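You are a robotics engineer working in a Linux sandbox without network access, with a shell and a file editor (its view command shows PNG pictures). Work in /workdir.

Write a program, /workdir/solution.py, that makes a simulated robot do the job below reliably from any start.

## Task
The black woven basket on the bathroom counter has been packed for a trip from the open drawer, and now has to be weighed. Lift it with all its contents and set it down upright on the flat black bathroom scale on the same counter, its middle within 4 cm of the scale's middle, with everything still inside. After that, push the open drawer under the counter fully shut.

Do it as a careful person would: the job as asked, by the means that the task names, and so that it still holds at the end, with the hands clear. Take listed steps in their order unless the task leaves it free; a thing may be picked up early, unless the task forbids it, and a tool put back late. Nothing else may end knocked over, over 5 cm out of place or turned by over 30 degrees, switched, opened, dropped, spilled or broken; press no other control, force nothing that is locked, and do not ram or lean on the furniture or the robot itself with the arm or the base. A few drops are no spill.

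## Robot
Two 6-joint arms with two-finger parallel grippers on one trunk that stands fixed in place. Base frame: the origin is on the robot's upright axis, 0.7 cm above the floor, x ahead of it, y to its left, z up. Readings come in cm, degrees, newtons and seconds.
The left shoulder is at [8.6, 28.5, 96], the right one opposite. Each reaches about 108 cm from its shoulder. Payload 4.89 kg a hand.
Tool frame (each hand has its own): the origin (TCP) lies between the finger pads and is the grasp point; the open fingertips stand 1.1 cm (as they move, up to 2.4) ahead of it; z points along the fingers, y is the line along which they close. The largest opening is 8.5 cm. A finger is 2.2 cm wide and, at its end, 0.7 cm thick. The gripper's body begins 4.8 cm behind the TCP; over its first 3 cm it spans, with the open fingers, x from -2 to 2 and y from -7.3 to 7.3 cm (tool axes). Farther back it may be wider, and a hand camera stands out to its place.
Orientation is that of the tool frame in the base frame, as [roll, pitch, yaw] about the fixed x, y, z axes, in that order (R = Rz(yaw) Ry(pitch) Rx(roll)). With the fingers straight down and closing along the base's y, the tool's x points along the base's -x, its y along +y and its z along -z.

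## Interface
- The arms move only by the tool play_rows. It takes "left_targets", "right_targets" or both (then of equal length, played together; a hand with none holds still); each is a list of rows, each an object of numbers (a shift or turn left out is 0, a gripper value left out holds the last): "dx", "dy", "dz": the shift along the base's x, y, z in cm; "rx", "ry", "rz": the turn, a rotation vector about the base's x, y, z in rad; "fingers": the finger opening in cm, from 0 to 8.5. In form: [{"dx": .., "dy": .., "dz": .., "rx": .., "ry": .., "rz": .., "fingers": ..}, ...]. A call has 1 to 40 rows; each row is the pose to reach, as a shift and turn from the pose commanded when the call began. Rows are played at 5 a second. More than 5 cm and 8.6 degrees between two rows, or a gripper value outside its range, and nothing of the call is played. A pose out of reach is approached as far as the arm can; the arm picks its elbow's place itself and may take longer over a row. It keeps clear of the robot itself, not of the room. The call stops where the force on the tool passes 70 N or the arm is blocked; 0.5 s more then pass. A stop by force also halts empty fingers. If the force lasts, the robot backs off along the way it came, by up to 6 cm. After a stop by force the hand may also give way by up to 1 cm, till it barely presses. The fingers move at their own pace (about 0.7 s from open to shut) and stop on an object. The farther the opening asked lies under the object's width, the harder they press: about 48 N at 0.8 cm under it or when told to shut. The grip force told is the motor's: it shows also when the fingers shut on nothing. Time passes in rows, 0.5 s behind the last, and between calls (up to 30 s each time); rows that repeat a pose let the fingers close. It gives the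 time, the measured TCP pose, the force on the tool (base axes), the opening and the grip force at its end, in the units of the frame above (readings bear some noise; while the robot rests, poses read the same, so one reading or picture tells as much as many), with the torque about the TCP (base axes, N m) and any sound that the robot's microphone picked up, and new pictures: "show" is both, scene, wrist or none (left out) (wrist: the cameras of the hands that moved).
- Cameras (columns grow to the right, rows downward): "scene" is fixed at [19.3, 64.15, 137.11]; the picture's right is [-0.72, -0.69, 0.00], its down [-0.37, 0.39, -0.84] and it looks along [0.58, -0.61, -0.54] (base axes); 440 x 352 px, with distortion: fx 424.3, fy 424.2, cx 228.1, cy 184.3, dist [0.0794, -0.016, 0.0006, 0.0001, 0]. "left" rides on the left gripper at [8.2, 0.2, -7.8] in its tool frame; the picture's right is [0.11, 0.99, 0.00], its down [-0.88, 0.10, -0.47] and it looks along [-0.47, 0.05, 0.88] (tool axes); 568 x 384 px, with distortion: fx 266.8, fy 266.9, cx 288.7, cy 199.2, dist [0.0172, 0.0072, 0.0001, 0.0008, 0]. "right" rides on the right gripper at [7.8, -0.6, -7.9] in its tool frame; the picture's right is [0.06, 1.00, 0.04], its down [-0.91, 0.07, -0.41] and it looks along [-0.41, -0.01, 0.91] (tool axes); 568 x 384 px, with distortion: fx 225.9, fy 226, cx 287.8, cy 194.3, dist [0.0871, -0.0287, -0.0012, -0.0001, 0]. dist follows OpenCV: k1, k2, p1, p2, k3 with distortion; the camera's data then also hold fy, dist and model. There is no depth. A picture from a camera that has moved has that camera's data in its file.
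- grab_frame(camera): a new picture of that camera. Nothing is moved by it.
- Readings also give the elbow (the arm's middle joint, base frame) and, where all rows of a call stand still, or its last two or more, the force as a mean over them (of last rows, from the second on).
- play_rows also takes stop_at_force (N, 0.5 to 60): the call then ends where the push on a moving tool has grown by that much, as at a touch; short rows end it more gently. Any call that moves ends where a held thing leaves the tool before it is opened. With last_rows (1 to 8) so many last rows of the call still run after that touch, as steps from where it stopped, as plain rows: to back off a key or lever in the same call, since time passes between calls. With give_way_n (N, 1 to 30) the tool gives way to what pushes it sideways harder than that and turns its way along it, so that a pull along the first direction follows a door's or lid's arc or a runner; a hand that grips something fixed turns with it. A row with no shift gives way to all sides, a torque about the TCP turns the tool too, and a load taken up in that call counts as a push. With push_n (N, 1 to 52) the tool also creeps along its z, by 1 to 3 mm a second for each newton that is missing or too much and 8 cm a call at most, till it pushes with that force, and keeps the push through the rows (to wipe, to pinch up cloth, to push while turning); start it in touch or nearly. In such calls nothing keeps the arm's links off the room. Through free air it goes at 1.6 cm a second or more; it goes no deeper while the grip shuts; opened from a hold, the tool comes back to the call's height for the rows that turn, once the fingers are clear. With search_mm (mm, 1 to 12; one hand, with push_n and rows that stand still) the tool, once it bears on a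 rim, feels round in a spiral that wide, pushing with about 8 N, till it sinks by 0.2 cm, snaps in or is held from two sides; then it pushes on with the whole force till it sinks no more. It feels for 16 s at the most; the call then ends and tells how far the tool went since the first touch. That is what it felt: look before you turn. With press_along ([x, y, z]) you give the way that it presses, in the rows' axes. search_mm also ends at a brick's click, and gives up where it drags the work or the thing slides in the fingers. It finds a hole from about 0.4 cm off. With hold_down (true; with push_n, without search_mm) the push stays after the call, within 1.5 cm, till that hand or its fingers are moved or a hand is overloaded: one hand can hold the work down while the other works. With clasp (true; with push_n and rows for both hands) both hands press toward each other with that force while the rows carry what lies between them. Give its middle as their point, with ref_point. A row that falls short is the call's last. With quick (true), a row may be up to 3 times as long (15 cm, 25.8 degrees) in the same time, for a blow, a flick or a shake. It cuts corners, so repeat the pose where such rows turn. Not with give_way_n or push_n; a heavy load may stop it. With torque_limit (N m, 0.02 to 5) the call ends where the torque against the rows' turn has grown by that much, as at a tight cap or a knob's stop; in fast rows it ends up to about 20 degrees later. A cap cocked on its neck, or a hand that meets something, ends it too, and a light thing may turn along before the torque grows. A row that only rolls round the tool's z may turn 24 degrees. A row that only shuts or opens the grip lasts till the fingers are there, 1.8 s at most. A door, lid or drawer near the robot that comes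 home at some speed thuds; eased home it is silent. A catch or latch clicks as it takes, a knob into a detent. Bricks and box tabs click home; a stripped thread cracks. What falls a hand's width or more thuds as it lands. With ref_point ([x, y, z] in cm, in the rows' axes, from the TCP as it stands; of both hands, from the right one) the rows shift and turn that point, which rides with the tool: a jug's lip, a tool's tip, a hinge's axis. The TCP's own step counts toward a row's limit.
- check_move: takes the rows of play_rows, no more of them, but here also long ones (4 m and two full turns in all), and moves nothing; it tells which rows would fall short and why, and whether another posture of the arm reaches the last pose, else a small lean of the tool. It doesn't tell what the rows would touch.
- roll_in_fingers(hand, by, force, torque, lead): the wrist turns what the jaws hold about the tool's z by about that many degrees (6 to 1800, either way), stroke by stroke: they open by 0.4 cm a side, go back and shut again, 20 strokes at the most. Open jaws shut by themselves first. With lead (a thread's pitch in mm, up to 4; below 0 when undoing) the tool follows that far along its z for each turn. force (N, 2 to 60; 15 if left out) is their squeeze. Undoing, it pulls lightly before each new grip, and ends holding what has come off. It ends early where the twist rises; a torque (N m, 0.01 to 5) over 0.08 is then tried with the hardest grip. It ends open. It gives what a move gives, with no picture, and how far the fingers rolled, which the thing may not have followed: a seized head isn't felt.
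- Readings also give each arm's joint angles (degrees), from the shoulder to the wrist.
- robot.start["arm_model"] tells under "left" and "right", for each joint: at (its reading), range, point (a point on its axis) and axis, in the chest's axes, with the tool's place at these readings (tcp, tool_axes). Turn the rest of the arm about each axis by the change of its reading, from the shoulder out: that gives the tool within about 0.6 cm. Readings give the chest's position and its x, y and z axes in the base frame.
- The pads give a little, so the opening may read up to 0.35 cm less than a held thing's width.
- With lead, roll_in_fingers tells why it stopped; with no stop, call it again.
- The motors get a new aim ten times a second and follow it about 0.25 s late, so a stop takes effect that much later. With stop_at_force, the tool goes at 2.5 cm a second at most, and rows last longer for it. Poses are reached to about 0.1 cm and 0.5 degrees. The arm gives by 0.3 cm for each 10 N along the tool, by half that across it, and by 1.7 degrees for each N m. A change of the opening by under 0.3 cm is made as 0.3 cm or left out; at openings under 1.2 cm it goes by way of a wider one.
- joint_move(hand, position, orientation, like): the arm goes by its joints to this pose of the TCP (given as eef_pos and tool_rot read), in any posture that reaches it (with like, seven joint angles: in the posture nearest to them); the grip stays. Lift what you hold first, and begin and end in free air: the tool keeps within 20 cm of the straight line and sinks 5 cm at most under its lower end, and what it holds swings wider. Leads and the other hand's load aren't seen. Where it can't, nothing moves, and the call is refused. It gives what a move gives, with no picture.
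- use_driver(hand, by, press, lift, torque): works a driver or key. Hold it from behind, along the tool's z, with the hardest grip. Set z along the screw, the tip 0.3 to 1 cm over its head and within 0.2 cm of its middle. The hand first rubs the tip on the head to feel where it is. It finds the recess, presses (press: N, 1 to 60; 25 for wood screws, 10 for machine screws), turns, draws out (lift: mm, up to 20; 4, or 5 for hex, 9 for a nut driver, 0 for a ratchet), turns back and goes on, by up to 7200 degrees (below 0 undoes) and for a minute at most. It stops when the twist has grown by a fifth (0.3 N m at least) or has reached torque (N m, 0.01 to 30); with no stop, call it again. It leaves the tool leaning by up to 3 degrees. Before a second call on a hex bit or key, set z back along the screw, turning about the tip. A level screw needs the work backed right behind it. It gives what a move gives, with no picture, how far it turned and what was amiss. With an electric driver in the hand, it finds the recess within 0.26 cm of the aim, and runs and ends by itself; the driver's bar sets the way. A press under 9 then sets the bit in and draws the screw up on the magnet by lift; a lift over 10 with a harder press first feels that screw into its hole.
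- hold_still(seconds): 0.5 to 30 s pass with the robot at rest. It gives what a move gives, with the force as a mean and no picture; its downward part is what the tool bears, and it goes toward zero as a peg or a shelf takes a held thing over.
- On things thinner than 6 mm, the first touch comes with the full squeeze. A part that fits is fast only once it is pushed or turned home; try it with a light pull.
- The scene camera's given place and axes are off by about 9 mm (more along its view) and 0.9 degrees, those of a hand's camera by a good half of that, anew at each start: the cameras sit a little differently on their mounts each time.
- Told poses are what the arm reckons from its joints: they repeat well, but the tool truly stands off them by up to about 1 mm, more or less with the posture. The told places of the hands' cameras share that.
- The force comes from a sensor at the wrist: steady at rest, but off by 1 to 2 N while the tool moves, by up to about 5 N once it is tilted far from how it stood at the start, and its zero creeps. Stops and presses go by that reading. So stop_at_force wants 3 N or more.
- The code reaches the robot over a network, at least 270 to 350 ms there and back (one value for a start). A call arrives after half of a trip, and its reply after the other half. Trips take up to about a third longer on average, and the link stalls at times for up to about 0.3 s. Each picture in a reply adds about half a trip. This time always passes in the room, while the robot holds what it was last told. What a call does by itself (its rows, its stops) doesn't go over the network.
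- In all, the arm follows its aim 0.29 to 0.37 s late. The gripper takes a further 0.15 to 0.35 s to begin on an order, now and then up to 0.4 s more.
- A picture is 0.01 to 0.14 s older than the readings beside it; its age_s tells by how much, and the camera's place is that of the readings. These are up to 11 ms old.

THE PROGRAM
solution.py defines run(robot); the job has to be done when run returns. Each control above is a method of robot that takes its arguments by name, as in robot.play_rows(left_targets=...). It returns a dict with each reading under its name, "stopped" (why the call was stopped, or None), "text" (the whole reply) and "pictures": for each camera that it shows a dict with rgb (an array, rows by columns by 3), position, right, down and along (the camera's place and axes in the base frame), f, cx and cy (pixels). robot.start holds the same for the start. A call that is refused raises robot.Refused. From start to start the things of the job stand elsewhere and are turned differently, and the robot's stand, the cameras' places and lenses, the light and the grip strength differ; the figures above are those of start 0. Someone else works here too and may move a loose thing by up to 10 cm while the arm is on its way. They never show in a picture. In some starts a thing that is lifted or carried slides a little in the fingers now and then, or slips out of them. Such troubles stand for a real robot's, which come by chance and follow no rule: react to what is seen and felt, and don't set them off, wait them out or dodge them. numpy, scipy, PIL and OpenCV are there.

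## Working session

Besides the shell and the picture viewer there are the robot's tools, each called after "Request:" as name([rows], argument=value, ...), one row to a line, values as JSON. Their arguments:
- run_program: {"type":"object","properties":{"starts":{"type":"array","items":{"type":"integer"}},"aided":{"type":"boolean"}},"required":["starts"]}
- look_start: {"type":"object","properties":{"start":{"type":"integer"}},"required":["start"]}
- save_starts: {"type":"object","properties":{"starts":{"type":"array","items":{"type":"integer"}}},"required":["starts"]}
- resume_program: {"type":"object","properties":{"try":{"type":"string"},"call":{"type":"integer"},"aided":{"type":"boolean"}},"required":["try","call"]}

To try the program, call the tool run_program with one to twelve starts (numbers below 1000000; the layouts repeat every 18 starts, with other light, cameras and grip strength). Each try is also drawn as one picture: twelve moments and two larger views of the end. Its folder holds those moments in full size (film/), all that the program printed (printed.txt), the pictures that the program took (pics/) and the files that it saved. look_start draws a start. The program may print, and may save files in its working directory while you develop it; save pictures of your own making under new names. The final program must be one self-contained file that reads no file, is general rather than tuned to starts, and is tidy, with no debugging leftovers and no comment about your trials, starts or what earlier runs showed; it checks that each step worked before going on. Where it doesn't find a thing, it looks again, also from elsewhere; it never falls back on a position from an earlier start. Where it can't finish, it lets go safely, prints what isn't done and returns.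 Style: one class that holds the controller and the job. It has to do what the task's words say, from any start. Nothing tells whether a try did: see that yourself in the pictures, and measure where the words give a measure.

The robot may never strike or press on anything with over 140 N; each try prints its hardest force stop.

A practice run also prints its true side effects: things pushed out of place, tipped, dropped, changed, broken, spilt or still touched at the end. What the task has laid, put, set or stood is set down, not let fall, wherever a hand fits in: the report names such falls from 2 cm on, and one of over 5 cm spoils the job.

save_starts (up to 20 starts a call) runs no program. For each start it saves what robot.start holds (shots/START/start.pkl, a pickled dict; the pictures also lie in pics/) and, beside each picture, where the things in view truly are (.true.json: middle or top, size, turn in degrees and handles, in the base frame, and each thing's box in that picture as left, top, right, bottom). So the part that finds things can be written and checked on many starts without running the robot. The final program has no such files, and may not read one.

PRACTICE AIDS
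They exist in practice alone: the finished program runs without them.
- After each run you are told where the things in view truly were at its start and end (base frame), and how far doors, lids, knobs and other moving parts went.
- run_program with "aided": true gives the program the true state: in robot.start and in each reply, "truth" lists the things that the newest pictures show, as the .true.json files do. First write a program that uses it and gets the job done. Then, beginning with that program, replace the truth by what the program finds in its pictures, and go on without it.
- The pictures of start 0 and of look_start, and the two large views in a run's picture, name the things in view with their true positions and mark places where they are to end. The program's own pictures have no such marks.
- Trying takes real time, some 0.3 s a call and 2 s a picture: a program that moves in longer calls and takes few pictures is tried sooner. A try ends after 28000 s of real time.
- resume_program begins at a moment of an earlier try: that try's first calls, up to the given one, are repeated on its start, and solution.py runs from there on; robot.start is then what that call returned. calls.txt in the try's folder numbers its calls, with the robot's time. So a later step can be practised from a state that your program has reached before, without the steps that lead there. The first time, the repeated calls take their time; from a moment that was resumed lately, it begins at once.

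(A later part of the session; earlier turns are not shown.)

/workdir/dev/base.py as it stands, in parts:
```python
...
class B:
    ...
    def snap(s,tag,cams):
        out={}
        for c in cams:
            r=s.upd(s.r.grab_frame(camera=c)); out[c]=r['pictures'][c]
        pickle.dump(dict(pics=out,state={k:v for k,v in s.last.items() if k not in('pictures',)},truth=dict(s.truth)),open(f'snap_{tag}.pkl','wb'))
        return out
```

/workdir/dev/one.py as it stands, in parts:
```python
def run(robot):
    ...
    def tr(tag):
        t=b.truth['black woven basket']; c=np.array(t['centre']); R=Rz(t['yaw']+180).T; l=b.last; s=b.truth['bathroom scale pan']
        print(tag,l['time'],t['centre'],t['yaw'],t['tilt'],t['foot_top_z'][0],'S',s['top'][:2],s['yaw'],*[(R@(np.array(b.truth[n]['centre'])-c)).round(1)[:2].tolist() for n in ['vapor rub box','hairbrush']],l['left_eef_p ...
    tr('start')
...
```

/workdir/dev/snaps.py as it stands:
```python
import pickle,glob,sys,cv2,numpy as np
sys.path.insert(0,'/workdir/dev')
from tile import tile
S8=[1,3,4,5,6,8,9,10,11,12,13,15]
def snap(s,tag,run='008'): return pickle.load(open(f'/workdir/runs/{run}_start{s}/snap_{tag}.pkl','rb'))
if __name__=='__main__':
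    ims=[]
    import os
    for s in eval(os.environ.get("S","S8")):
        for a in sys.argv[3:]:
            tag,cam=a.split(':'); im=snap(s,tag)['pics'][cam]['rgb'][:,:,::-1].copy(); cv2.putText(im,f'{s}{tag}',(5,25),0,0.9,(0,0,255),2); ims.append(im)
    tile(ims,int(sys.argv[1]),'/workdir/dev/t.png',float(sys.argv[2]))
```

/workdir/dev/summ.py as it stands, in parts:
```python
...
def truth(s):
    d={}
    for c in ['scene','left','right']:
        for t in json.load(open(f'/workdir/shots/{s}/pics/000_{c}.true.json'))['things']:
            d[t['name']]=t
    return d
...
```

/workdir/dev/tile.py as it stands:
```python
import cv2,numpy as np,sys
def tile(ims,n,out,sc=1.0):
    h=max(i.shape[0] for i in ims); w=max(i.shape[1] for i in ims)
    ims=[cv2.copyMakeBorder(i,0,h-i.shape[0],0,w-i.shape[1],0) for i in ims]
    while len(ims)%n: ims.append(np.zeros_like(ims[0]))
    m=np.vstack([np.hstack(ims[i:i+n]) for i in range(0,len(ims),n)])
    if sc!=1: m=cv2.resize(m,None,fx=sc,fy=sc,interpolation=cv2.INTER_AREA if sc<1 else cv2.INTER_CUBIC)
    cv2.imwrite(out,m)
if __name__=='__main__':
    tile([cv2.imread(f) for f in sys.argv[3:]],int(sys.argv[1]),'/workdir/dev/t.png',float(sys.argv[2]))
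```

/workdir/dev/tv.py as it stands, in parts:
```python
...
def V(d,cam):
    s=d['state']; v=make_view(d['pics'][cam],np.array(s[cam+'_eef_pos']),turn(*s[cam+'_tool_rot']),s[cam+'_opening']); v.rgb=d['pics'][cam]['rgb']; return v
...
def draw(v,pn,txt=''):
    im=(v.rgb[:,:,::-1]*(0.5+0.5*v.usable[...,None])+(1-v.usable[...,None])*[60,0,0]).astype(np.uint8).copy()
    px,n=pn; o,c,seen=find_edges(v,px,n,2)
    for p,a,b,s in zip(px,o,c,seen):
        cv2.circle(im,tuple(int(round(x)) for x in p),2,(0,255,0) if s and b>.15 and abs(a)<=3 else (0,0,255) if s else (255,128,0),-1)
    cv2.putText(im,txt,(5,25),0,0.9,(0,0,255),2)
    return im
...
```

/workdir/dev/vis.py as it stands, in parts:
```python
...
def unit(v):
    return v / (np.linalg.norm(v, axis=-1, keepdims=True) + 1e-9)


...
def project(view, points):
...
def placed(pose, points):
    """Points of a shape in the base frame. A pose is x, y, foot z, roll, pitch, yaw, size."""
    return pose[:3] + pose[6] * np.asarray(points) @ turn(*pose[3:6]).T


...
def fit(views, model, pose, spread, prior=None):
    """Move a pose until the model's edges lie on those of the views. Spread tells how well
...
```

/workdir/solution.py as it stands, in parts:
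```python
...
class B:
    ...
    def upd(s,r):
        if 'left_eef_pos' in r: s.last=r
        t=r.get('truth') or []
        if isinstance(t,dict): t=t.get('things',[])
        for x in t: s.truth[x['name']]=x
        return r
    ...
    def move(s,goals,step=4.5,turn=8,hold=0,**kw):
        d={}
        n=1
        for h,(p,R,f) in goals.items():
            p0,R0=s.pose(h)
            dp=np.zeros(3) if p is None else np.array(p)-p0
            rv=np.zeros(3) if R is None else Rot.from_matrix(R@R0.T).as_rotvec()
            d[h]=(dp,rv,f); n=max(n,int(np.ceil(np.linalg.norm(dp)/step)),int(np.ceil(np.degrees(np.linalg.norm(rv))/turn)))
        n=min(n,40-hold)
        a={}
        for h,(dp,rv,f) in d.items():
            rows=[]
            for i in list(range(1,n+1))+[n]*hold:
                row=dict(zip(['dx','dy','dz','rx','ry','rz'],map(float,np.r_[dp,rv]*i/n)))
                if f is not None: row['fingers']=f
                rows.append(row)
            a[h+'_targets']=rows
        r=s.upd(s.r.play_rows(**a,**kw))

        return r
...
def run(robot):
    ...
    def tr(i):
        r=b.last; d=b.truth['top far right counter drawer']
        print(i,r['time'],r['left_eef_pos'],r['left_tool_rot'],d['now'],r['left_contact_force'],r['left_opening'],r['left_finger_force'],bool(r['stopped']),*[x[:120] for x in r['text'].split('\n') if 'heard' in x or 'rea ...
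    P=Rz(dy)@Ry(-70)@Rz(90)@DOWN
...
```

View /workdir/dev/t.png

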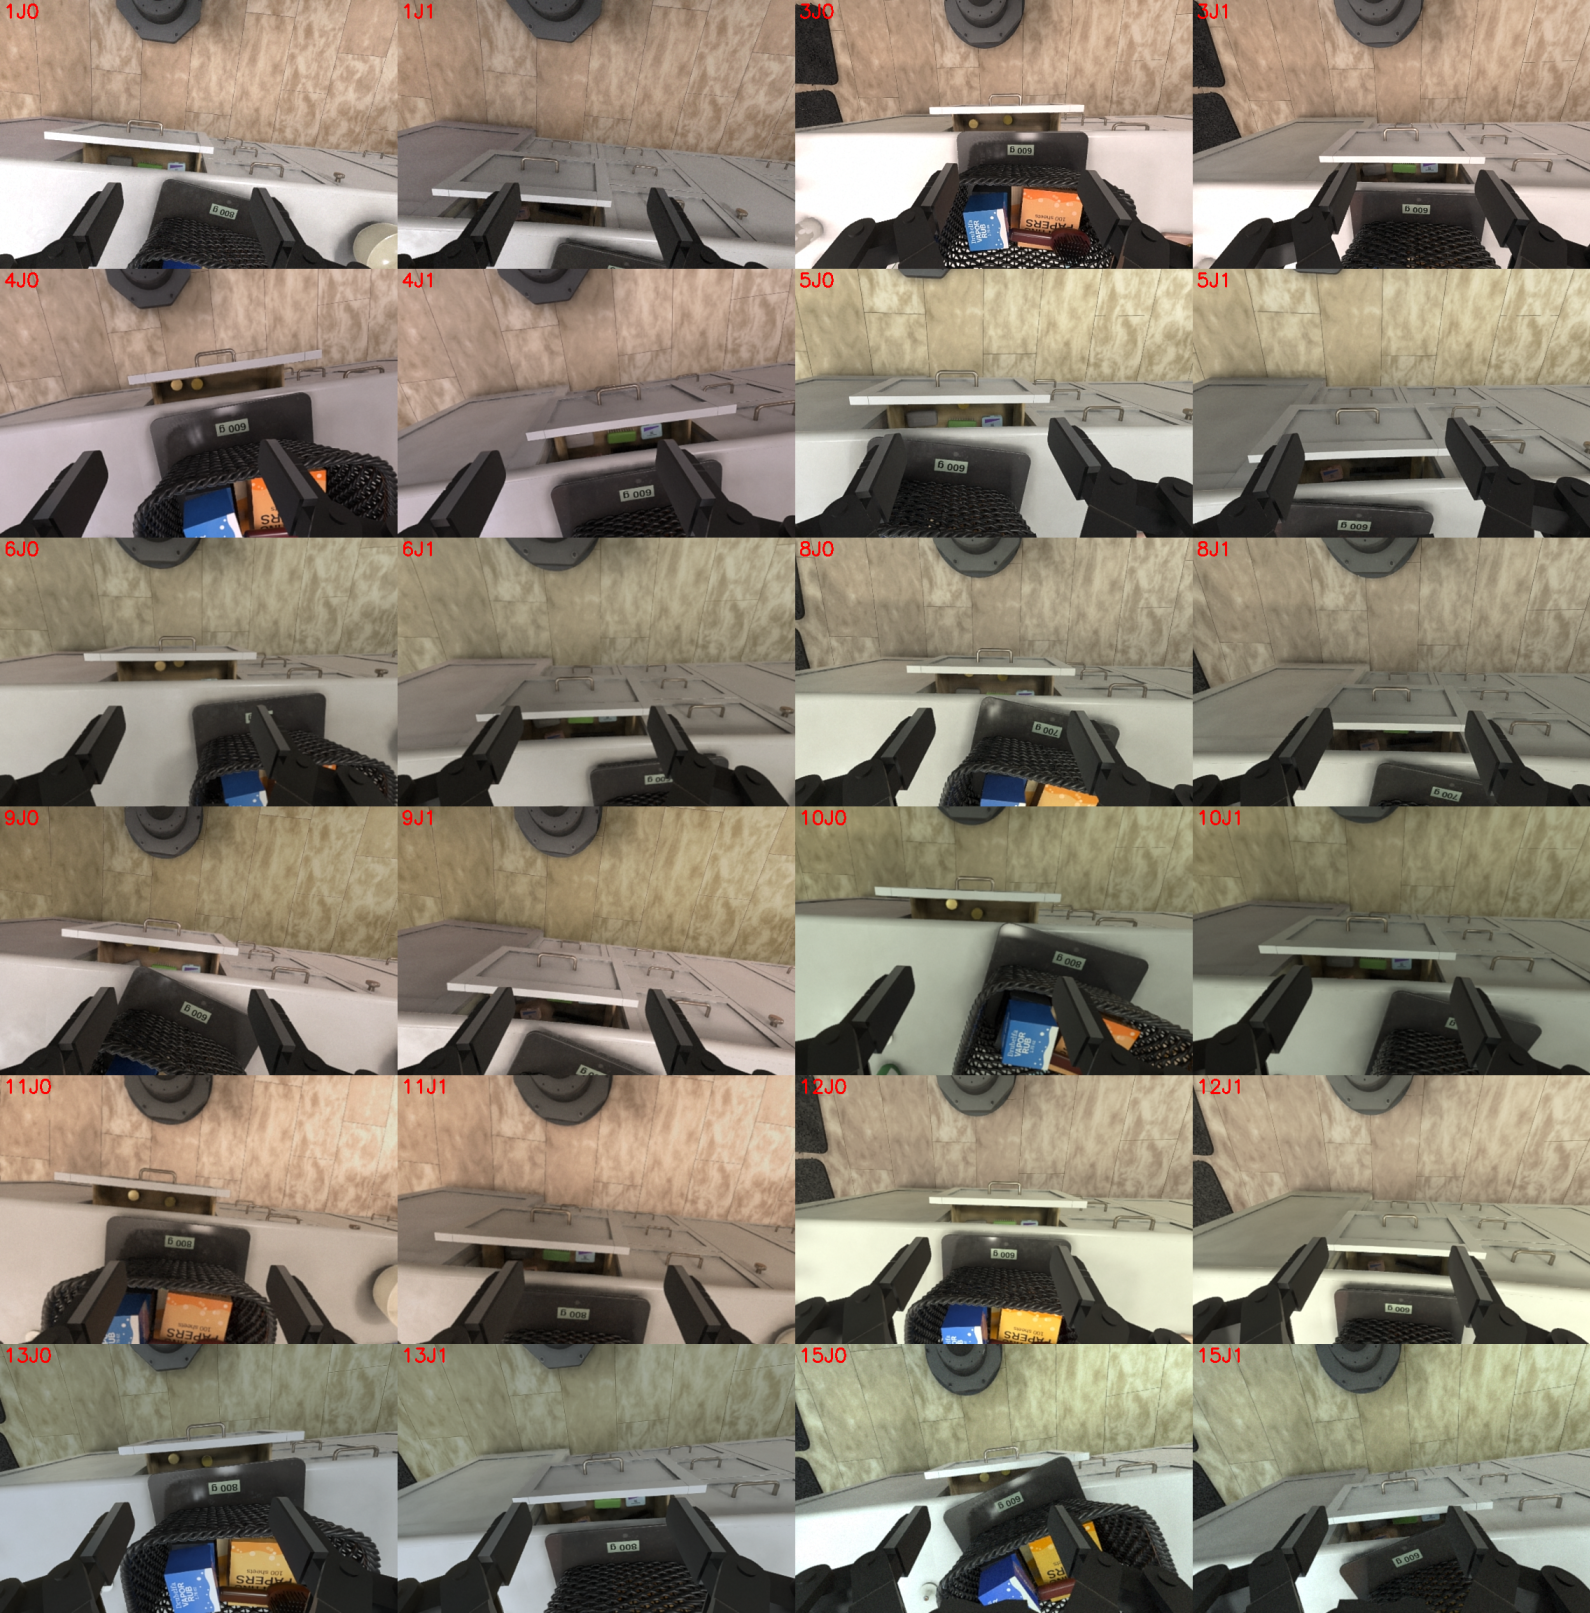

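```bash
cd /workdir/dev && cat > td.py <<'EOF'
from tv import *
def td(d):
    T=d['truth']; t=T['top far right counter drawer']; k=T['black woven basket']['size'][1]/31.6; ax=t['axis']
    return np.array([*t['handles'][0],0,0,np.degrees(np.arctan2(-ax[1],-ax[0])),k]),T['bathroom scale']['foot_top_z'][0]
if __name__=='__main__':
  ims=[]; R=[]
  for s in S8:
    J0,J1=snap(s,'J0'),snap(s,'J1'); h,cz=td(J1); vs=[V(J0,'left'),V(J1,'left')]
    def model(v,q):
        x0,x1,y0,y1,z,xc=q
        u=np.linspace(0.03,0.97,40); w=np.linspace(.2,.8,8); e=np.linspace(-45,45,60)
        P=np.vstack([np.c_[x0+0*u,y0+(y1-y0)*u,z+0*u],np.c_[x1+0*u,y0+(y1-y0)*u,z+0*u],np.c_[x0+(x1-x0)*w,y0+0*w,z+0*w],np.c_[x0+(x1-x0)*w,y1+0*w,z+0*w],np.c_[xc+0*e,e,15.2+0*e]])
        T=np.vstack([[[0,1,0]]*40,[[0,-1,0]]*40,[[-1,0,0]]*8,[[1,0,0]]*8,[[0,1,0]]*60])
        px=project(v,placed(h,P)); a=unit(project(v,placed(h,P+0.1*T))-px)
        return px,a[:,::-1]*[-1,1]
    q=fit(vs,model,[2.5,4.5,-19,19,11,11],[2,2,2,2,2,2]); print(s,q); R.append(q)
    ims+=[draw(v,model(v,q)) for v in vs]
  print(np.median(R,0),np.std(R,0))
  tile(ims[:12],4,'/workdir/dev/t.png',0.7)
EOF
python3 td.py
```

```text
1 [  3.22   5.02 -19.31  19.28  12.4    8.84]
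3 [  1.98   3.78 -19.22  19.57  11.54  11.03]
4 [  2.91   4.68 -19.09  19.99  12.33   8.79]
5 [  2.73   4.47 -19.45  19.41  11.61  12.44]
6 [  3.07   4.85 -18.86  19.36  11.05   8.5 ]
8 [  2.69   4.49 -19.98  18.75  11.94   8.32]
9 [  2.9    4.69 -19.77  18.92  12.18   8.46]
10 [  2.55   4.36 -19.09  19.71  12.07   8.44]
11 [  3.03   4.83 -19.01  19.92  12.08   8.87]
12 [  3.18   5.   -19.78  18.54  12.02   8.79]
13 [  2.42   4.28 -18.84  20.02  12.55  11.  ]
15 [  2.21   4.   -18.9   19.93  11.75  10.67]
[  2.81   4.59 -19.16  19.49  12.04   8.82] [0.37 0.37 0.37 0.48 0.4  1.32]
```

View /workdir/dev/t.png

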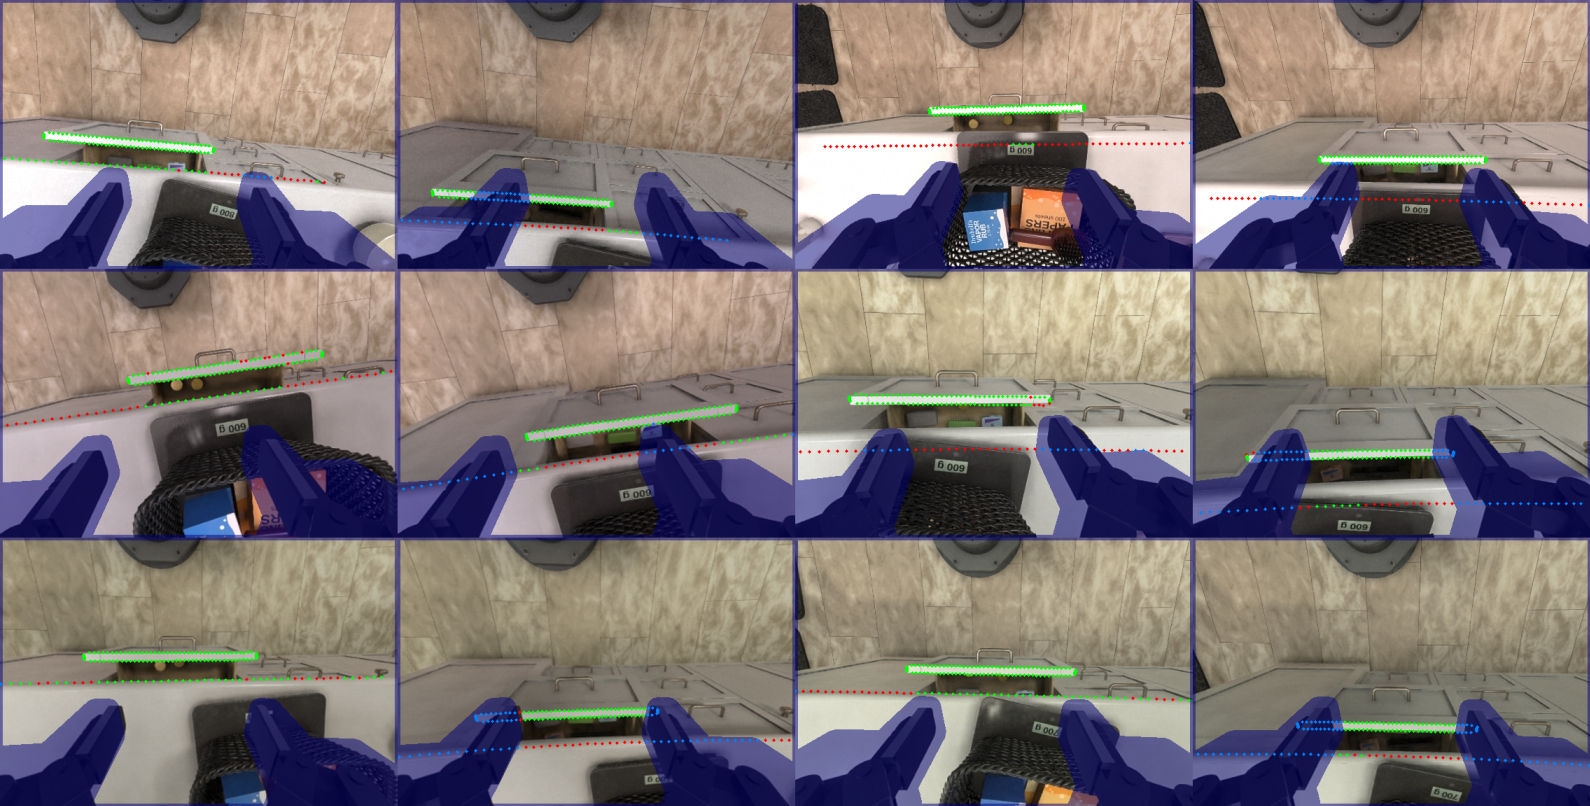

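```bash
cd /workdir/dev && cat > main.py <<'EOF'
"""Sets the packed basket on the bathroom scale, then eases the open drawer shut.

Lengths are in cm, angles in degrees and forces in N. The pose of a thing is the array
(x, y, z of its underside, roll, pitch, yaw, size), where size scales its nominal shape.
Things are found by fitting the outlines of these shapes to the hand cameras' pictures.
"""
from itertools import product
from types import SimpleNamespace as Record

import cv2
import numpy as np
from scipy.spatial.transform import Rotation

Z, YAW, SIZE = 2, 5, 6
UP = np.array([0.0, 0.0, 1.0])


# Geometry

def turn(roll=0.0, pitch=0.0, yaw=0.0):
    return Rotation.from_euler("xyz", [roll, pitch, yaw], degrees=True).as_matrix()


def unit(vectors):
    return vectors / (np.linalg.norm(vectors, axis=-1, keepdims=True) + 1e-9)


def attitude(pose):
    return turn(*pose[3:6])


def placed(pose, points):
    """Points of a nominal shape, in the base frame."""
    return pose[:3] + pose[SIZE] * np.asarray(points) @ attitude(pose).T


def apart(a, b):
    """The distance between two poses or points, seen from above."""
    return np.linalg.norm(a[:2] - b[:2])


def rounded_box(width, length, height, corner, edge, dark, bulge=0.0, taper=0.0, holes=0.0, light=False):
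    """A shape, as the middle lines of its top and bottom edges.

    edge is the radius of those edges and holes the size of the gaps in its wall. dark lists how
    far inside the outline a dark thing is surely dark; a light one has the dark behind it.
    """
    half = np.array([width, length]) / 2 - edge
    arcs = []
    for quarter, sign in enumerate([(1, 1), (-1, 1), (-1, -1), (1, -1)]):
        angle = np.linspace(quarter, quarter + 1, 12) * np.pi / 2
        arcs.append(sign * (half - corner) + corner * np.c_[np.cos(angle), np.sin(angle)])
    path = np.vstack(arcs + [arcs[0][:1]])
    along = np.r_[0, np.cumsum(np.linalg.norm(np.diff(path, axis=0), axis=1))]
    steps = np.linspace(0, along[-1], 120, endpoint=False)
    ring = np.stack([np.interp(steps, along, column) for column in path.T], axis=1)
    ring -= bulge * ring / half * (ring / half)[:, ::-1] ** 2
    if light:
        ring = ring[::-1]
        shade = [ring * [0, 0.65] + [half[0] + depth, 0] for depth in dark]
    else:
        shade = [ring * (1 - depth / half) for depth in dark]

    def at(points, z):
        return np.c_[points, np.full(len(points), z)]

    return Record(width=width, height=height, edge=edge, holes=holes,
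                  top=at(ring, height - edge), foot=at(ring * (1 - taper / half), min(height, 0.7)),
                  dark=at(np.vstack(shade), height - edge),
                  tangent=at(unit(np.roll(ring, -1, axis=0) - np.roll(ring, 1, axis=0)), 0))


BASKET = rounded_box(22.0, 31.7, 13.1, corner=3.4, edge=0.65, dark=(0.3, 1), bulge=0.6, taper=3.0, holes=0.9)
SCALE = rounded_box(29.2, 29.2, 2.3, corner=1.9, edge=0.3, dark=(1, 2, 3, 4), taper=0.2)
DRAWER_TOP = rounded_box(1.8, 38.6, 0.0, corner=0.1, edge=0.0, dark=(1, 2, 3), light=True)

COUNTER_HEIGHT = 79.6                     # at size 1; only seeds the search
DRAWER_UNDER_COUNTER = 3.5                # from the counter's top down to the drawer front's
HANDLE = np.array([-3.7, 0.0, -12.0])     # from the middle of the drawer front's top
SHUT_BEHIND_EDGE = 4.6                    # from the counter's edge in to the shut front's middle
SCALE_AIM = np.array([0.8, 0.0, 2.3])     # on the scale's top, leaving its display free
GRIP_DEPTH = 3.9                          # of the TCP under a rim that lies against the palm
CLEARANCE = 1.8                           # of the carried basket over the scale
AREA_X, AREA_Y = np.arange(35.0, 130.0), np.arange(-75.0, 75.0)

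FINGERS_DOWN = np.diag([-1.0, 1.0, -1.0])
LEFT_ACROSS = turn(yaw=90) @ FINGERS_DOWN
RIGHT_ACROSS = turn(yaw=-90) @ FINGERS_DOWN
LEFT_SURVEY = turn(-25, -10) @ LEFT_ACROSS
RIGHT_SURVEY = turn(25, -10) @ RIGHT_ACROSS
RIGHT_WATCH = turn(55, -15) @ RIGHT_ACROSS
WALL_LEAN = turn(pitch=-13)
WALL_GRIP = WALL_LEAN @ turn(roll=-18) @ LEFT_ACROSS
HANDLE_GRIP = turn(pitch=-65) @ LEFT_ACROSS


# Vision

def make_view(picture):
    grey = cv2.GaussianBlur(picture["rgb"].astype(np.float32).mean(axis=2), (0, 0), 0.8)
    usable = np.zeros_like(grey)
    usable[4:-4, 4:-4] = 1
    return Record(position=np.array(picture["position"], float),
                  axes=np.array([picture["right"], picture["down"], picture["along"]], float),
                  focal=np.array([picture["f"], picture.get("fy", picture["f"])]),
                  centre=np.array([picture["cx"], picture["cy"]]),
                  dist=picture.get("dist", [0.0] * 5), usable=usable,
                  light=np.log(grey / (np.percentile(grey, 90) + 1) + 0.15).astype(np.float32))


def project(view, points):
    local = (points - view.position) @ view.axes.T
    depth = np.maximum(local[..., 2], 1e-3)
    x, y = local[..., 0] / depth, local[..., 1] / depth
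    r2 = np.minimum(x * x + y * y, 2.5)
    k1, k2, p1, p2, k3 = view.dist
    gain = 1 + r2 * (k1 + r2 * (k2 + r2 * k3)) + 2 * np.clip(p1 * y + p2 * x, -0.1, 0.1)
    pixels = np.stack([x * gain + p2 * r2, y * gain + p1 * r2], axis=-1) * view.focal + view.centre
    return np.clip(pixels, -20000, 20000)


def sample(image, pixels):
    grid = pixels.astype(np.float32).reshape(-1, pixels.shape[-2], 2)
    return cv2.remap(image, grid, None, cv2.INTER_LINEAR).reshape(pixels.shape[:-1])


def brightness(light):
    """From 0 for a black thing to 1 for the counter."""
    return np.clip((light + 0.6) / 0.4, 0, 1)


def hide(view, points, margin=12):
    """The view without the pixels that the convex body round these points covers."""
    points = points[(points - view.position) @ view.axes[2] > 0.5]
    usable = view.usable.copy()
    if len(points) > 2:
        hull = cv2.convexHull(project(view, points).astype(np.int32))
        cv2.fillConvexPoly(usable, hull, 0)
        cv2.polylines(usable, [hull], True, 0, 2 * margin)
    return Record(**{**vars(view), "usable": usable})


def hide_basket(views, basket):
    return [hide(view, placed(basket, np.vstack([BASKET.top, BASKET.foot]))) for view in views]


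def finger_parts(opening):
    """Corner points, in the tool frame, of the convex parts of the two fingers."""
    gap, tip = opening / 2, 2.4 - 1.3 * (opening / 8.5) ** 2
    pad = [(gap, tip), (gap + 0.8, tip), (gap, tip - 4), (gap + 1.5, tip - 4)]
    links = [(gap, tip - 3.6), (gap + 2.4, tip - 3.6), (gap + 3.4, tip - 6), (6, -7.5), (0.5, -7.5)]
    return [np.array([(x, side * y, z) for x in (-half, half) for y, z in part])
            for side in (-1, 1) for part, half in ((pad, 1.1), (links, 2.0))]


def without_holes(view, shape, height):
    """The view without light specks as small as the gaps in the shape's wall."""
    distance = max(view.position[Z] - height - shape.height / 2, 15.0)
    radius = int(round(view.focal[0] * shape.holes / distance / 2))
    disc = cv2.getStructuringElement(cv2.MORPH_ELLIPSE, (2 * radius + 1, 2 * radius + 1))
    return Record(**{**vars(view), "light": cv2.morphologyEx(view.light, cv2.MORPH_OPEN, disc)})


def outline(view, shape, pose):
    """The shape's silhouette in a view: pixels, and normals that point from dark to light."""
    top, foot = placed(pose, shape.top), placed(pose, shape.foot)
    tangent = shape.tangent @ attitude(pose).T
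    wall_seen = np.sum(np.cross(tangent, top - foot) * (view.position - top), axis=1) > 0
    points = np.where(wall_seen[:, None], foot, top)
    points += shape.edge * pose[SIZE] * unit(np.cross(tangent, view.position - points))
    pixels = project(view, points)
    along = unit(project(view, points + 0.1 * tangent) - pixels)
    return pixels, along[:, ::-1] * [-1, 1]


def find_edges(view, pixels, normals, window):
    """Offset and contrast of the dark-to-light step near each pixel, and whether it is in sight."""
    reach = int(np.ceil(2 * window))
    offsets = np.arange(-reach - 3, reach + 3.5, 0.5)
    profile = sample(view.light, pixels[:, None] + offsets[:, None] * normals[:, None])
    step = (profile[:, 8:-4] + profile[:, 10:-2] + profile[:, 12:]
            - profile[:, 4:-8] - profile[:, 2:-10] - profile[:, :-12]) / 3
    offsets = offsets[6:-6]
    peak = (step >= np.roll(step, 1, axis=1)) & (step >= np.roll(step, -1, axis=1))
    peak[:, [0, -1]] = False
    step = np.where(peak, np.clip(step, 0, 0.6), 0)
    best = np.argmax(step * np.exp(-0.5 * (offsets / window) ** 2), axis=1)
    contrast = step[np.arange(len(best)), best]
    offset = np.where(contrast > 0, offsets[best], 0)
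    usable = np.minimum(sample(view.usable, pixels), sample(view.usable, pixels + offset[:, None] * normals))
    return offset, contrast, usable > 0.99


def fit(views, shape, guess, spread):
    """Moves a pose till the outline lies on the views' edges. spread is the guess's uncertainty."""
    pose, spread = guess.copy(), np.array(spread, float)
    for window in (9, 7, 5, 4, 3, 2.5, 2, 2):
        rows, wanted = [np.eye(len(pose))], [(guess - pose) / spread]
        for view in views:
            pixels, normals = outline(view, shape, pose)
            offset, contrast, seen = find_edges(view, pixels, normals, window)
            weight = 0.3 * seen * np.sqrt(np.clip(contrast / 0.3 - 0.2, 0, 1)) / (1 + (offset / window) ** 2)
            slopes = [np.sum((outline(view, shape, pose + nudge)[0] - pixels) * normals, axis=1) / 1e-3
                      for nudge in 1e-3 * np.diag(spread)]
            rows.append(np.transpose(slopes) * weight[:, None])
            wanted.append(offset * weight)
        pose += spread * np.linalg.lstsq(np.vstack(rows), np.concatenate(wanted), rcond=None)[0]
    return pose


def judge(views, shape, pose, darkness):
    """How much of the outline is in sight, the share of that which lies on edges, and a score."""
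    in_sight = hits = score = 0.0
    for view in views:
        offset, contrast, seen = find_edges(view, *outline(view, shape, pose), 3)
        hit = seen * np.exp(-0.5 * (offset / 4) ** 2)
        shade = project(view, placed(pose, shape.dark))
        in_sight += np.mean(seen)
        hits += np.mean(hit * (contrast > 0.15))
        score += np.mean(hit * contrast / 0.6 - 0.25 * seen)
        score -= darkness * np.mean(brightness(sample(view.light, shade)) * sample(view.usable, shade))
    return Record(pose=pose, in_sight=in_sight / len(views), share=hits / max(in_sight, 1e-6), score=score)


def plan_maps(views, height):
    """The views laid on a level plane: brightness steps along x and y, coverage and brightness."""
    x, y = np.meshgrid(AREA_X, AREA_Y)
    plane = np.stack([x, y, np.full_like(x, height)], axis=-1)
    maps = np.zeros((4,) + x.shape, np.float32)
    for view in views:
        pixels = project(view, plane)
        light = cv2.GaussianBlur(sample(cv2.blur(view.light, (5, 5)), pixels), (0, 0), 0.6)
        seen = cv2.erode(sample(view.usable, pixels), np.ones((3, 3))) > 0.99
        dy, dx = np.gradient(light)
        strength = np.hypot(dx, dy) + 0.2
        maps += np.array([dx / strength, dy / strength, np.ones_like(dx), brightness(light)]) * seen
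    return maps


def search(views, shape, levels, darkness):
    """The best rough poses of a shape anywhere in reach, for pairs of height and size."""
    found = []
    for height, size in levels:
        maps = plan_maps(views, height + size * shape.top[0, Z])
        for yaw in range(-44, 45, 4):
            rotation = turn(yaw=yaw)
            normals = np.cross(shape.tangent, UP) @ rotation.T
            terms = [(shape.top, normals[:, 0]), (shape.top, normals[:, 1]), (shape.top, -0.15),
                     (shape.dark, -0.6 * darkness * len(shape.top) / len(shape.dark))]
            score = 0
            for image, (points, weight) in zip(maps, terms):
                cells = np.rint(size * points @ rotation.T).astype(int) + 27
                kernel = np.zeros((55, 55), np.float32)
                np.add.at(kernel, (cells[:, 1], cells[:, 0]), weight)
                score = score + cv2.filter2D(image, -1, kernel, borderType=cv2.BORDER_CONSTANT)
            row, column = np.unravel_index(np.argmax(score), score.shape)
            found.append((score[row, column], np.array([AREA_X[column], AREA_Y[row], height, 0, 0, yaw, size])))
    return [pose for _, pose in sorted(found, key=lambda item: -item[0])[:5]]


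def locate(views, shape, levels, guesses=(), share=0.7, in_sight=0.45, darkness=1.0, tilt=0.1, resize=0.003):
    """The pose of a shape in the views, or None if they don't bear one out."""
    views = [without_holes(view, shape, np.mean(levels, axis=0)[0]) for view in views]
    spread = [10, 10, 1 + COUNTER_HEIGHT * resize, tilt, tilt, 10, resize]
    found = [judge(views, shape, fit(views, shape, guess, spread), darkness)
             for guess in [*guesses, *search(views, shape, levels, darkness)]]
    best = max(found, key=lambda item: item.score)
    return best.pose if best.share >= share and best.in_sight >= in_sight and best.score > 0 else None


def drawer_opening(views, drawer):
    """How far the drawer stands open, from the distance between its front and the counter's edge."""
    offsets = np.arange(2.0, 30.0, 0.2)
    x, y = np.meshgrid(offsets, np.linspace(-30, 30, 61))
    plane = placed(drawer, np.stack([x, y, np.full_like(x, 1.0)], axis=-1))
    score = 0
    for view in views:
        pixels = project(view, plane)
        light, usable = sample(view.light, pixels), sample(view.usable, pixels)
        score = score + np.sum(np.clip(light[:, 4:] - light[:, :-4], 0, 0.4) * usable[:, 4:] * usable[:, :-4], axis=0)
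    return (offsets[2 + np.argmax(score)] + SHUT_BEHIND_EDGE) * drawer[SIZE]


class Job:
    """The left hand does the work; the right one holds its camera on it."""

    def __init__(self, robot):
        self.robot = robot
        self.state = dict(robot.start)
        self.counter = None
        self.basket = None
        self.scale = None
        self.in_hand = None       # the held basket's place in the tool frame
        self.empty_force = None   # the force read with nothing in the hand
        self.let_go = None        # the way out of the present hold

    # Controller

    def position(self, hand="left"):
        return np.array(self.state[hand + "_eef_pos"], float)

    def rotation(self, hand="left"):
        return turn(*self.state[hand + "_tool_rot"])

    def force(self):
        return np.array(self.state["left_contact_force"], float)

    def opening(self):
        return self.state["left_opening"]

    def move_hands(self, goals, step=4.5, rest=1, **options):
        """Takes each hand straight to its (position, rotation, opening); None leaves one as it is.

        Tells whether the move was stopped on the way.
        """
        ways, count = {}, 1
        for hand, (position, rotation, _) in goals.items():
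            shift = np.zeros(3) if position is None else position - self.position(hand)
            change = np.eye(3) if rotation is None else rotation @ self.rotation(hand).T
            twist = Rotation.from_matrix(change).as_rotvec()
            ways[hand] = np.r_[shift, twist]
            count = max(count, np.linalg.norm(shift) / step, np.degrees(np.linalg.norm(twist)) / 8)
        count = min(int(np.ceil(count)), 40 - rest)
        for hand, (_, _, opening) in goals.items():
            fingers = {} if opening is None else {"fingers": opening}
            options[hand + "_targets"] = [
                dict(zip(("dx", "dy", "dz", "rx", "ry", "rz"), (ways[hand] * min(row / count, 1)).tolist()), **fingers)
                for row in range(1, count + rest + 1)]
        self.state.update(self.robot.play_rows(**options))
        return bool(self.state["stopped"])

    def move(self, position=None, rotation=None, opening=None, **options):
        return self.move_hands({"left": (position, rotation, opening)}, **options)

    def travel(self, **goals):
        """A move through free air."""
        if self.move_hands(goals):
            raise RuntimeError("a move through free air was " + self.state["stopped"])

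    def look(self, hand):
        """A new view from a hand's camera, with both grippers masked out."""
        view = make_view(self.robot.grab_frame(camera=hand)["pictures"][hand])
        for other in ("left", "right"):
            parts = finger_parts(self.state[other + "_opening"])
            if other != hand:
                parts += [np.array(list(product((-4, 10), (-4, 4), (-12, -6)))),
                          np.array(list(product((-5, 5), (-5, 5), (-30, -12))))]
            for part in parts:
                view = hide(view, self.position(other) + part @ self.rotation(other).T)
        return view

    # Finding the basket and the scale

    def survey(self):
        """Finds the counter's height, the basket and the scale, from two places with each camera."""
        self.travel(**{hand: (np.r_[min(self.position(hand)[0], 60), self.position(hand)[1], 123], None, 8.5)
                       for hand in ("left", "right")})
        levels = [(COUNTER_HEIGHT * size, size) for size in np.arange(0.88, 1.16, 0.015)]
        for offset in np.array([(0, 0, 0), (-6, 12, 5), (-6, -12, 5), (4, 0, 2)]):
            left, right = [], []
            for side in (0, 18):
                self.travel(left=(offset + (78, 18 + side, 122), LEFT_SURVEY, None),
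                            right=(offset + (76, -35 + side, 124), RIGHT_SURVEY, None))
                left.append(self.look("left"))
                right.append(self.look("right"))
            self.basket = locate(right, BASKET, levels, resize=0.03)
            if self.basket is None:
                continue
            self.counter = self.basket[Z]
            self.scale = locate(hide_basket(left, self.basket), SCALE, [self.basket[[Z, SIZE]]], darkness=0.3)
            if self.scale is not None:
                return
        raise RuntimeError("the basket was not found" if self.basket is None else "the scale was not found")

    def watch_post(self):
        """Where the right camera sees the basket and what it stands on, clear of the left hand."""
        return placed(self.basket, BASKET.height * UP) + (-8, -31, 22), RIGHT_WATCH, None

    def basket_levels(self):
        size = self.basket[SIZE]
        return [(self.counter + part * SCALE.height * size, size) for part in (0, 0.5, 1)]

    def inspect_basket(self, tilt):
        """Measures the basket from above with the working hand's camera."""
        rim = placed(self.basket, BASKET.height * UP)
        for offset in ((-9, 6, 21), (-5, 10, 28), (-14, 0, 28), (-10, 20, 28)):
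            self.travel(left=(rim + offset, turn(-28, -15) @ LEFT_ACROSS, 8.5), right=self.watch_post())
            basket = locate([self.look("left")], BASKET, self.basket_levels(), share=0.6, tilt=tilt)
            if basket is None:
                continue
            centred = apart(basket, rim) < 4
            self.basket, rim = basket, placed(basket, BASKET.height * UP)
            if centred:
                return
        raise RuntimeError("the basket was lost from sight")

    def basket_has_moved(self):
        seen = locate([self.look("right")], BASKET, [self.basket[[Z, SIZE]]], [self.basket], share=0.55)
        return seen is not None and apart(seen, self.basket) > 3

    # Weighing

    def grip_basket(self):
        """Pinches the middle of the near wall, deep, with the rim against the palm."""
        rotation = attitude(self.basket)
        rim = placed(self.basket, (0.5 - BASKET.width / 2, -0.5, BASKET.height))
        wall = rotation @ WALL_LEAN @ UP
        self.travel(left=(rim + 7 * wall, rotation @ WALL_GRIP, 5))
        if np.linalg.norm(self.position() - rim - 7 * wall) > 1.5:
            raise RuntimeError("the basket is out of reach")
        if self.basket_has_moved():
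            return False
        self.empty_force = self.force()
        self.let_go = self.release_basket
        if self.move(rim - 0.5 * wall, step=0.5, stop_at_force=4):
            return False
        self.move(opening=2.6)
        touched = self.move(rim - (GRIP_DEPTH + 2.6) * wall, step=0.3, stop_at_force=5)
        depth = (rim - self.position()) @ wall
        if not touched or depth < GRIP_DEPTH - 1.8 or self.basket_has_moved():
            return False
        self.move(self.position() + 0.1 * wall, opening=0, rest=4)
        self.in_hand = self.rotation().T @ (self.basket[:3] - rim + GRIP_DEPTH * wall)
        return self.grips_wall()

    def grips_wall(self):
        return 0.4 < self.opening() < 1.05

    def follow_hand(self):
        rotation = Rotation.from_matrix(self.rotation() @ WALL_GRIP.T)
        self.basket = np.r_[self.position() + self.rotation() @ self.in_hand,
                            rotation.as_euler("xyz", degrees=True), self.basket[SIZE]]

    def carry_to(self, place, yaw, **options):
        """Brings the held basket level to a place, and tells whether it hangs there in a good grip."""
        rotation = turn(yaw=yaw) @ WALL_GRIP
        stopped = self.move(place - rotation @ self.in_hand, rotation, step=0.5, rest=2, **options)
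        self.follow_hand()
        load = self.empty_force[Z] - self.force()[Z]
        return not stopped and self.grips_wall() and load > 2.5

    def carry_to_scale(self):
        """Lifts the basket and carries it low till it is seen to hang over the scale's middle."""
        self.follow_hand()
        height = self.counter + SCALE.height * self.scale[SIZE] + CLEARANCE
        first_yaw = self.basket[YAW]
        self.let_go = self.set_down_basket
        if not self.carry_to(np.r_[self.basket[:2], height], first_yaw):
            return False
        for _ in range(3):
            yaw = np.clip(self.scale[YAW], first_yaw - 25, first_yaw + 25)
            if not self.carry_to(np.r_[placed(self.scale, SCALE_AIM)[:2], height], yaw, stop_at_force=6):
                return False
            self.move_hands({"right": self.watch_post()})
            views = hide_basket([self.look("left"), self.look("right")], self.basket)
            seen = locate(views, SCALE, [self.scale[[Z, SIZE]]], [self.scale], share=0.5, in_sight=0.15)
            if seen is None or apart(seen, self.scale) < 2:
                return True
            self.scale = seen
        return False

    def set_down_basket(self):
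        if self.opening() > 0.3:
            self.move(self.position() - 7 * UP, step=0.25, stop_at_force=4)
            self.move(self.position() - 0.25 * UP)
            self.follow_hand()
        self.release_basket()

    def release_basket(self):
        self.let_go = None
        if self.opening() < 2.3:
            self.move(opening=2.6)
        self.move(self.position() + 11 * attitude(self.basket) @ WALL_LEAN @ UP, step=1, stop_at_force=6)

    def weigh_basket(self):
        self.survey()
        self.inspect_basket(tilt=0.1)
        lifted = False
        for _ in range(8):
            if self.grip_basket():
                if not lifted:
                    self.follow_hand()
                    self.counter = self.basket[Z]
                lifted = True
                self.carry_to_scale()
            if self.let_go:
                self.let_go()
            self.inspect_basket(tilt=3 if lifted else 0.1)
            if apart(self.basket, placed(self.scale, SCALE_AIM)) < 2.2:
                return
        raise RuntimeError("the basket could not be brought to the scale's middle")

    # The drawer

    def view_drawer(self, place):
        views = []
        for offset, pitch in (((2, 0, 32), 15), ((-15, 0, 27), -3)):
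            self.travel(left=(place + offset, turn(pitch=pitch) @ FINGERS_DOWN, 8.5),
                        right=(np.array([55, -45, 124]), RIGHT_SURVEY, None))
            views.append(self.look("left"))
        return views

    def find_drawer(self):
        """The pose of the open drawer's front, and how far it stands open."""
        size = self.basket[SIZE]
        level = self.counter - DRAWER_UNDER_COUNTER * size
        for offset in ((-25, -5), (-30, -25), (-30, 15), (-38, -5)):
            place = np.r_[self.scale[:2] + offset, level]
            for _ in range(3):
                views = self.view_drawer(place)
                drawer = locate(views, DRAWER_TOP, [(level, size)], share=0.6)
                if drawer is None:
                    break
                if apart(drawer, place) < 6:
                    return drawer, drawer_opening(views, drawer)
                place = drawer[:3]
        raise RuntimeError("the open drawer was not found")

    def grip_handle(self, drawer):
        inward = attitude(drawer)[:, 0]
        handle = placed(drawer, HANDLE) + 0.4 * inward
        self.travel(left=(handle - 7 * inward + 18 * UP, attitude(drawer) @ HANDLE_GRIP, 5.5))
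        self.travel(left=(handle - 5 * inward, None, None))
        self.empty_force = self.force()
        self.let_go = self.release_handle
        self.move(handle, step=0.4, stop_at_force=8)
        for opening in (3.2, 2.2, 1.4, 0):
            self.move(opening=opening, rest=3, give_way_n=3)
        return 0.5 < self.opening() < 1.6

    def release_handle(self):
        self.let_go = None
        inward = unit(self.rotation()[:, 2] * (1, 1, 0))
        self.move(opening=4, rest=2)
        self.move(self.position() - 10 * inward, step=1.5)
        self.move(self.position() - 4 * inward + 20 * UP)

    def push_drawer(self, drawer, way):
        """Pushes by the handle, holding the drawer back as its catch draws it in, till it is home."""
        inward = turn(yaw=drawer[YAW])[:, 0]
        home = placed(drawer, HANDLE) @ inward + way
        limits = [15, 35, 55]
        for _ in range(20):
            before = self.position()
            left = home - before @ inward
            length, step = (left - 3.5, 0.4) if left > 4.5 else (3.5, 0.1)
            stopped = self.move(before + length * inward, step=step, rest=2, stop_at_force=limits[0])
            drawn_in = (self.force() - self.empty_force) @ inward > 4
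            if stopped and not drawn_in and (self.position() - before) @ inward < 0.15:
                if left < 1.5:
                    return True
                limits.pop(0)
            if not limits or left < -6:
                break
        return False

    def shut_drawer(self):
        for attempt in range(3):
            drawer, way = self.find_drawer()
            home = (self.grip_handle(drawer) or attempt == 2) and self.push_drawer(drawer, way)
            self.release_handle()
            if home:
                return
        raise RuntimeError("the drawer would not go home")

    def run(self):
        steps = [("the basket is not on the scale", self.weigh_basket), ("the drawer is not shut", self.shut_drawer)]
        try:
            while steps:
                steps[0][1]()
                steps.pop(0)
            print("The basket stands on the scale and the drawer is shut.")
        except (RuntimeError, self.robot.Refused) as trouble:
            print(f"Not done: {' and '.join(text for text, _ in steps)} ({trouble}).")
            if self.let_go:
                self.let_go()


def run(robot):
    Job(robot).run()
EOF
cat > wrap.py <<'EOF'


# ---- development wrapper
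import pickle as _pk
_log=None
def _w(*a): print(*a,file=_log,flush=True)
class _Proxy:
    def __init__(s,r): s.r=r; s.start=r.start; s.Refused=r.Refused; s.rec=[('start',{},r.start)]; s.truth={}; s.up(r.start)
    def up(s,r):
        t=r.get('truth') or []
        if isinstance(t,dict): t=t.get('things',[])
        for x in t: s.truth[x['name']]=x
    def __getattr__(s,n):
        def f(**k):
            import sys
            r=getattr(s.r,n)(**k); s.rec.append((n,k,r)); s.up(r)
            if n=='play_rows':
                fr=sys._getframe(1)
                while fr.f_code.co_name in('move','move_hands','travel'): fr=fr.f_back
                b=s.truth.get('black woven basket'); d=s.truth.get('top far right counter drawer')
                _w(len(s.rec)-1,fr.f_code.co_name,r['time'],r['left_eef_pos'],r['left_contact_force'],r['left_moment'],r['left_opening'],r['left_finger_force'],*([b['centre'],b['yaw'],b['tilt']] if b else []),d['now'] if d else '',(r['stopped'] or '').replace('the force on the tool changed by as much as was asked','TOUCH').split(';')[0][:170],*[x[:150] for x in r['text'].split('\n') if 'heard' in x or 'reach' in x])
            return r
        return f
_judge,_locate=judge,locate; _J=[]
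def judge(*a):
    r=_judge(*a); _J.append(r); return r
def locate(views,shape,*a,**k):
    _J.clear(); r=_locate(views,shape,*a,**k); b=max(_J,key=lambda j:j.score)
    _w('  LOC',{id(BASKET):'basket',id(SCALE):'scale',id(DRAWER_TOP):'drawer'}[id(shape)],len(views),np.round(b.pose,2).tolist(),'sight %.2f share %.2f score %.2f'%(b.in_sight,b.share,b.score),'NONE' if r is None else '')
    return r
_open=drawer_opening
def drawer_opening(v,d):
    r=_open(v,d); _w('  OPEN %.2f (/k %.2f) handle'%(r,r/d[SIZE]),placed(d,HANDLE).round(2).tolist()); return r
def run(robot):
    global _log
    _log=open('log.txt','w'); p=_Proxy(robot)
    try: Job(p).run()
    finally: _pk.dump(p.rec,open('rec.pkl','wb'))
EOF
cat > td2.py <<'EOF'
from snaps import *
import main as M, numpy as np
from td import td
np.set_printoptions(precision=2,suppress=True,linewidth=200)
def V(d,c):
    s=d['state']; v=M.make_view(d['pics'][c])
    for part in M.finger_parts(s[c+'_opening']): v=M.hide(v,np.array(s[c+'_eef_pos'])+part@M.turn(*s[c+'_tool_rot']).T)
    return v
for s in S8:
    J0,J1,L=snap(s,'J0'),snap(s,'J1'),snap(s,'L'); h,cz=td(J1); vs=[V(J0,'left'),V(J1,'left')]; k=h[6]
    p=M.locate(vs,M.DRAWER_TOP,[(cz-3.5*k,k)],share=0); j=M.judge(vs,M.DRAWER_TOP,p,1)
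    print(s,M.placed(p,M.HANDLE)-h[:3],round(p[5]-h[5],1),'%.2f %.2f %.2f'%(j.in_sight,j.share,j.score),round(M.drawer_opening(vs,p)/k,2),M.locate([V(L,'left')],M.DRAWER_TOP,[(cz-3.5*k,k)],share=0.6))
EOF
python3 td2.py; cat main.py wrap.py > ../solution.py
```

```text
1 [ 0.43 -0.03  0.27] -0.6 0.85 1.00 0.82 10.2 None
3 [-0.82  0.15 -0.41] -0.4 0.97 1.00 0.91 10.0 [64.29 24.76 73.1  -0.   -0.    3.1   0.97]
4 [0.04 0.58 0.38] -0.0 1.00 0.93 0.57 10.2 None
5 [-0.27 -0.03 -0.14] 1.3 0.81 1.00 0.77 10.2 None
6 [ 0.24  0.34 -0.9 ] -0.0 0.84 0.99 0.69 10.2 None
8 [-0.11 -0.61 -0.04] 0.2 0.80 0.99 0.83 10.2 None
9 [ 0.03 -0.46  0.22] 0.1 0.90 1.00 0.79 10.2 None
10 [-0.27  0.34  0.11] -0.2 1.00 1.00 0.95 10.2 None
11 [0.24 0.33 0.08] -0.2 0.97 0.94 0.61 10.2 None
12 [ 0.41 -0.66 -0.02] 0.3 0.80 0.99 0.77 10.2 None
13 [-0.41  0.71  0.62] -0.1 0.86 0.99 0.57 9.8 None
15 [-0.77  0.45 -0.19] 0.4 0.89 0.87 0.57 10.2 None
```

```bash
cd /workdir/dev && sed -i 's/^SHUT_BEHIND_EDGE = 4.6/SHUT_BEHIND_EDGE = 4.2/; s/\[(level, size)\], share=0.6)/[(level, size)])/' main.py && cat main.py wrap.py > ../solution.py && python3 -c "import ast;ast.parse(open('../solution.py').read())"
```

```text
(no output)
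```

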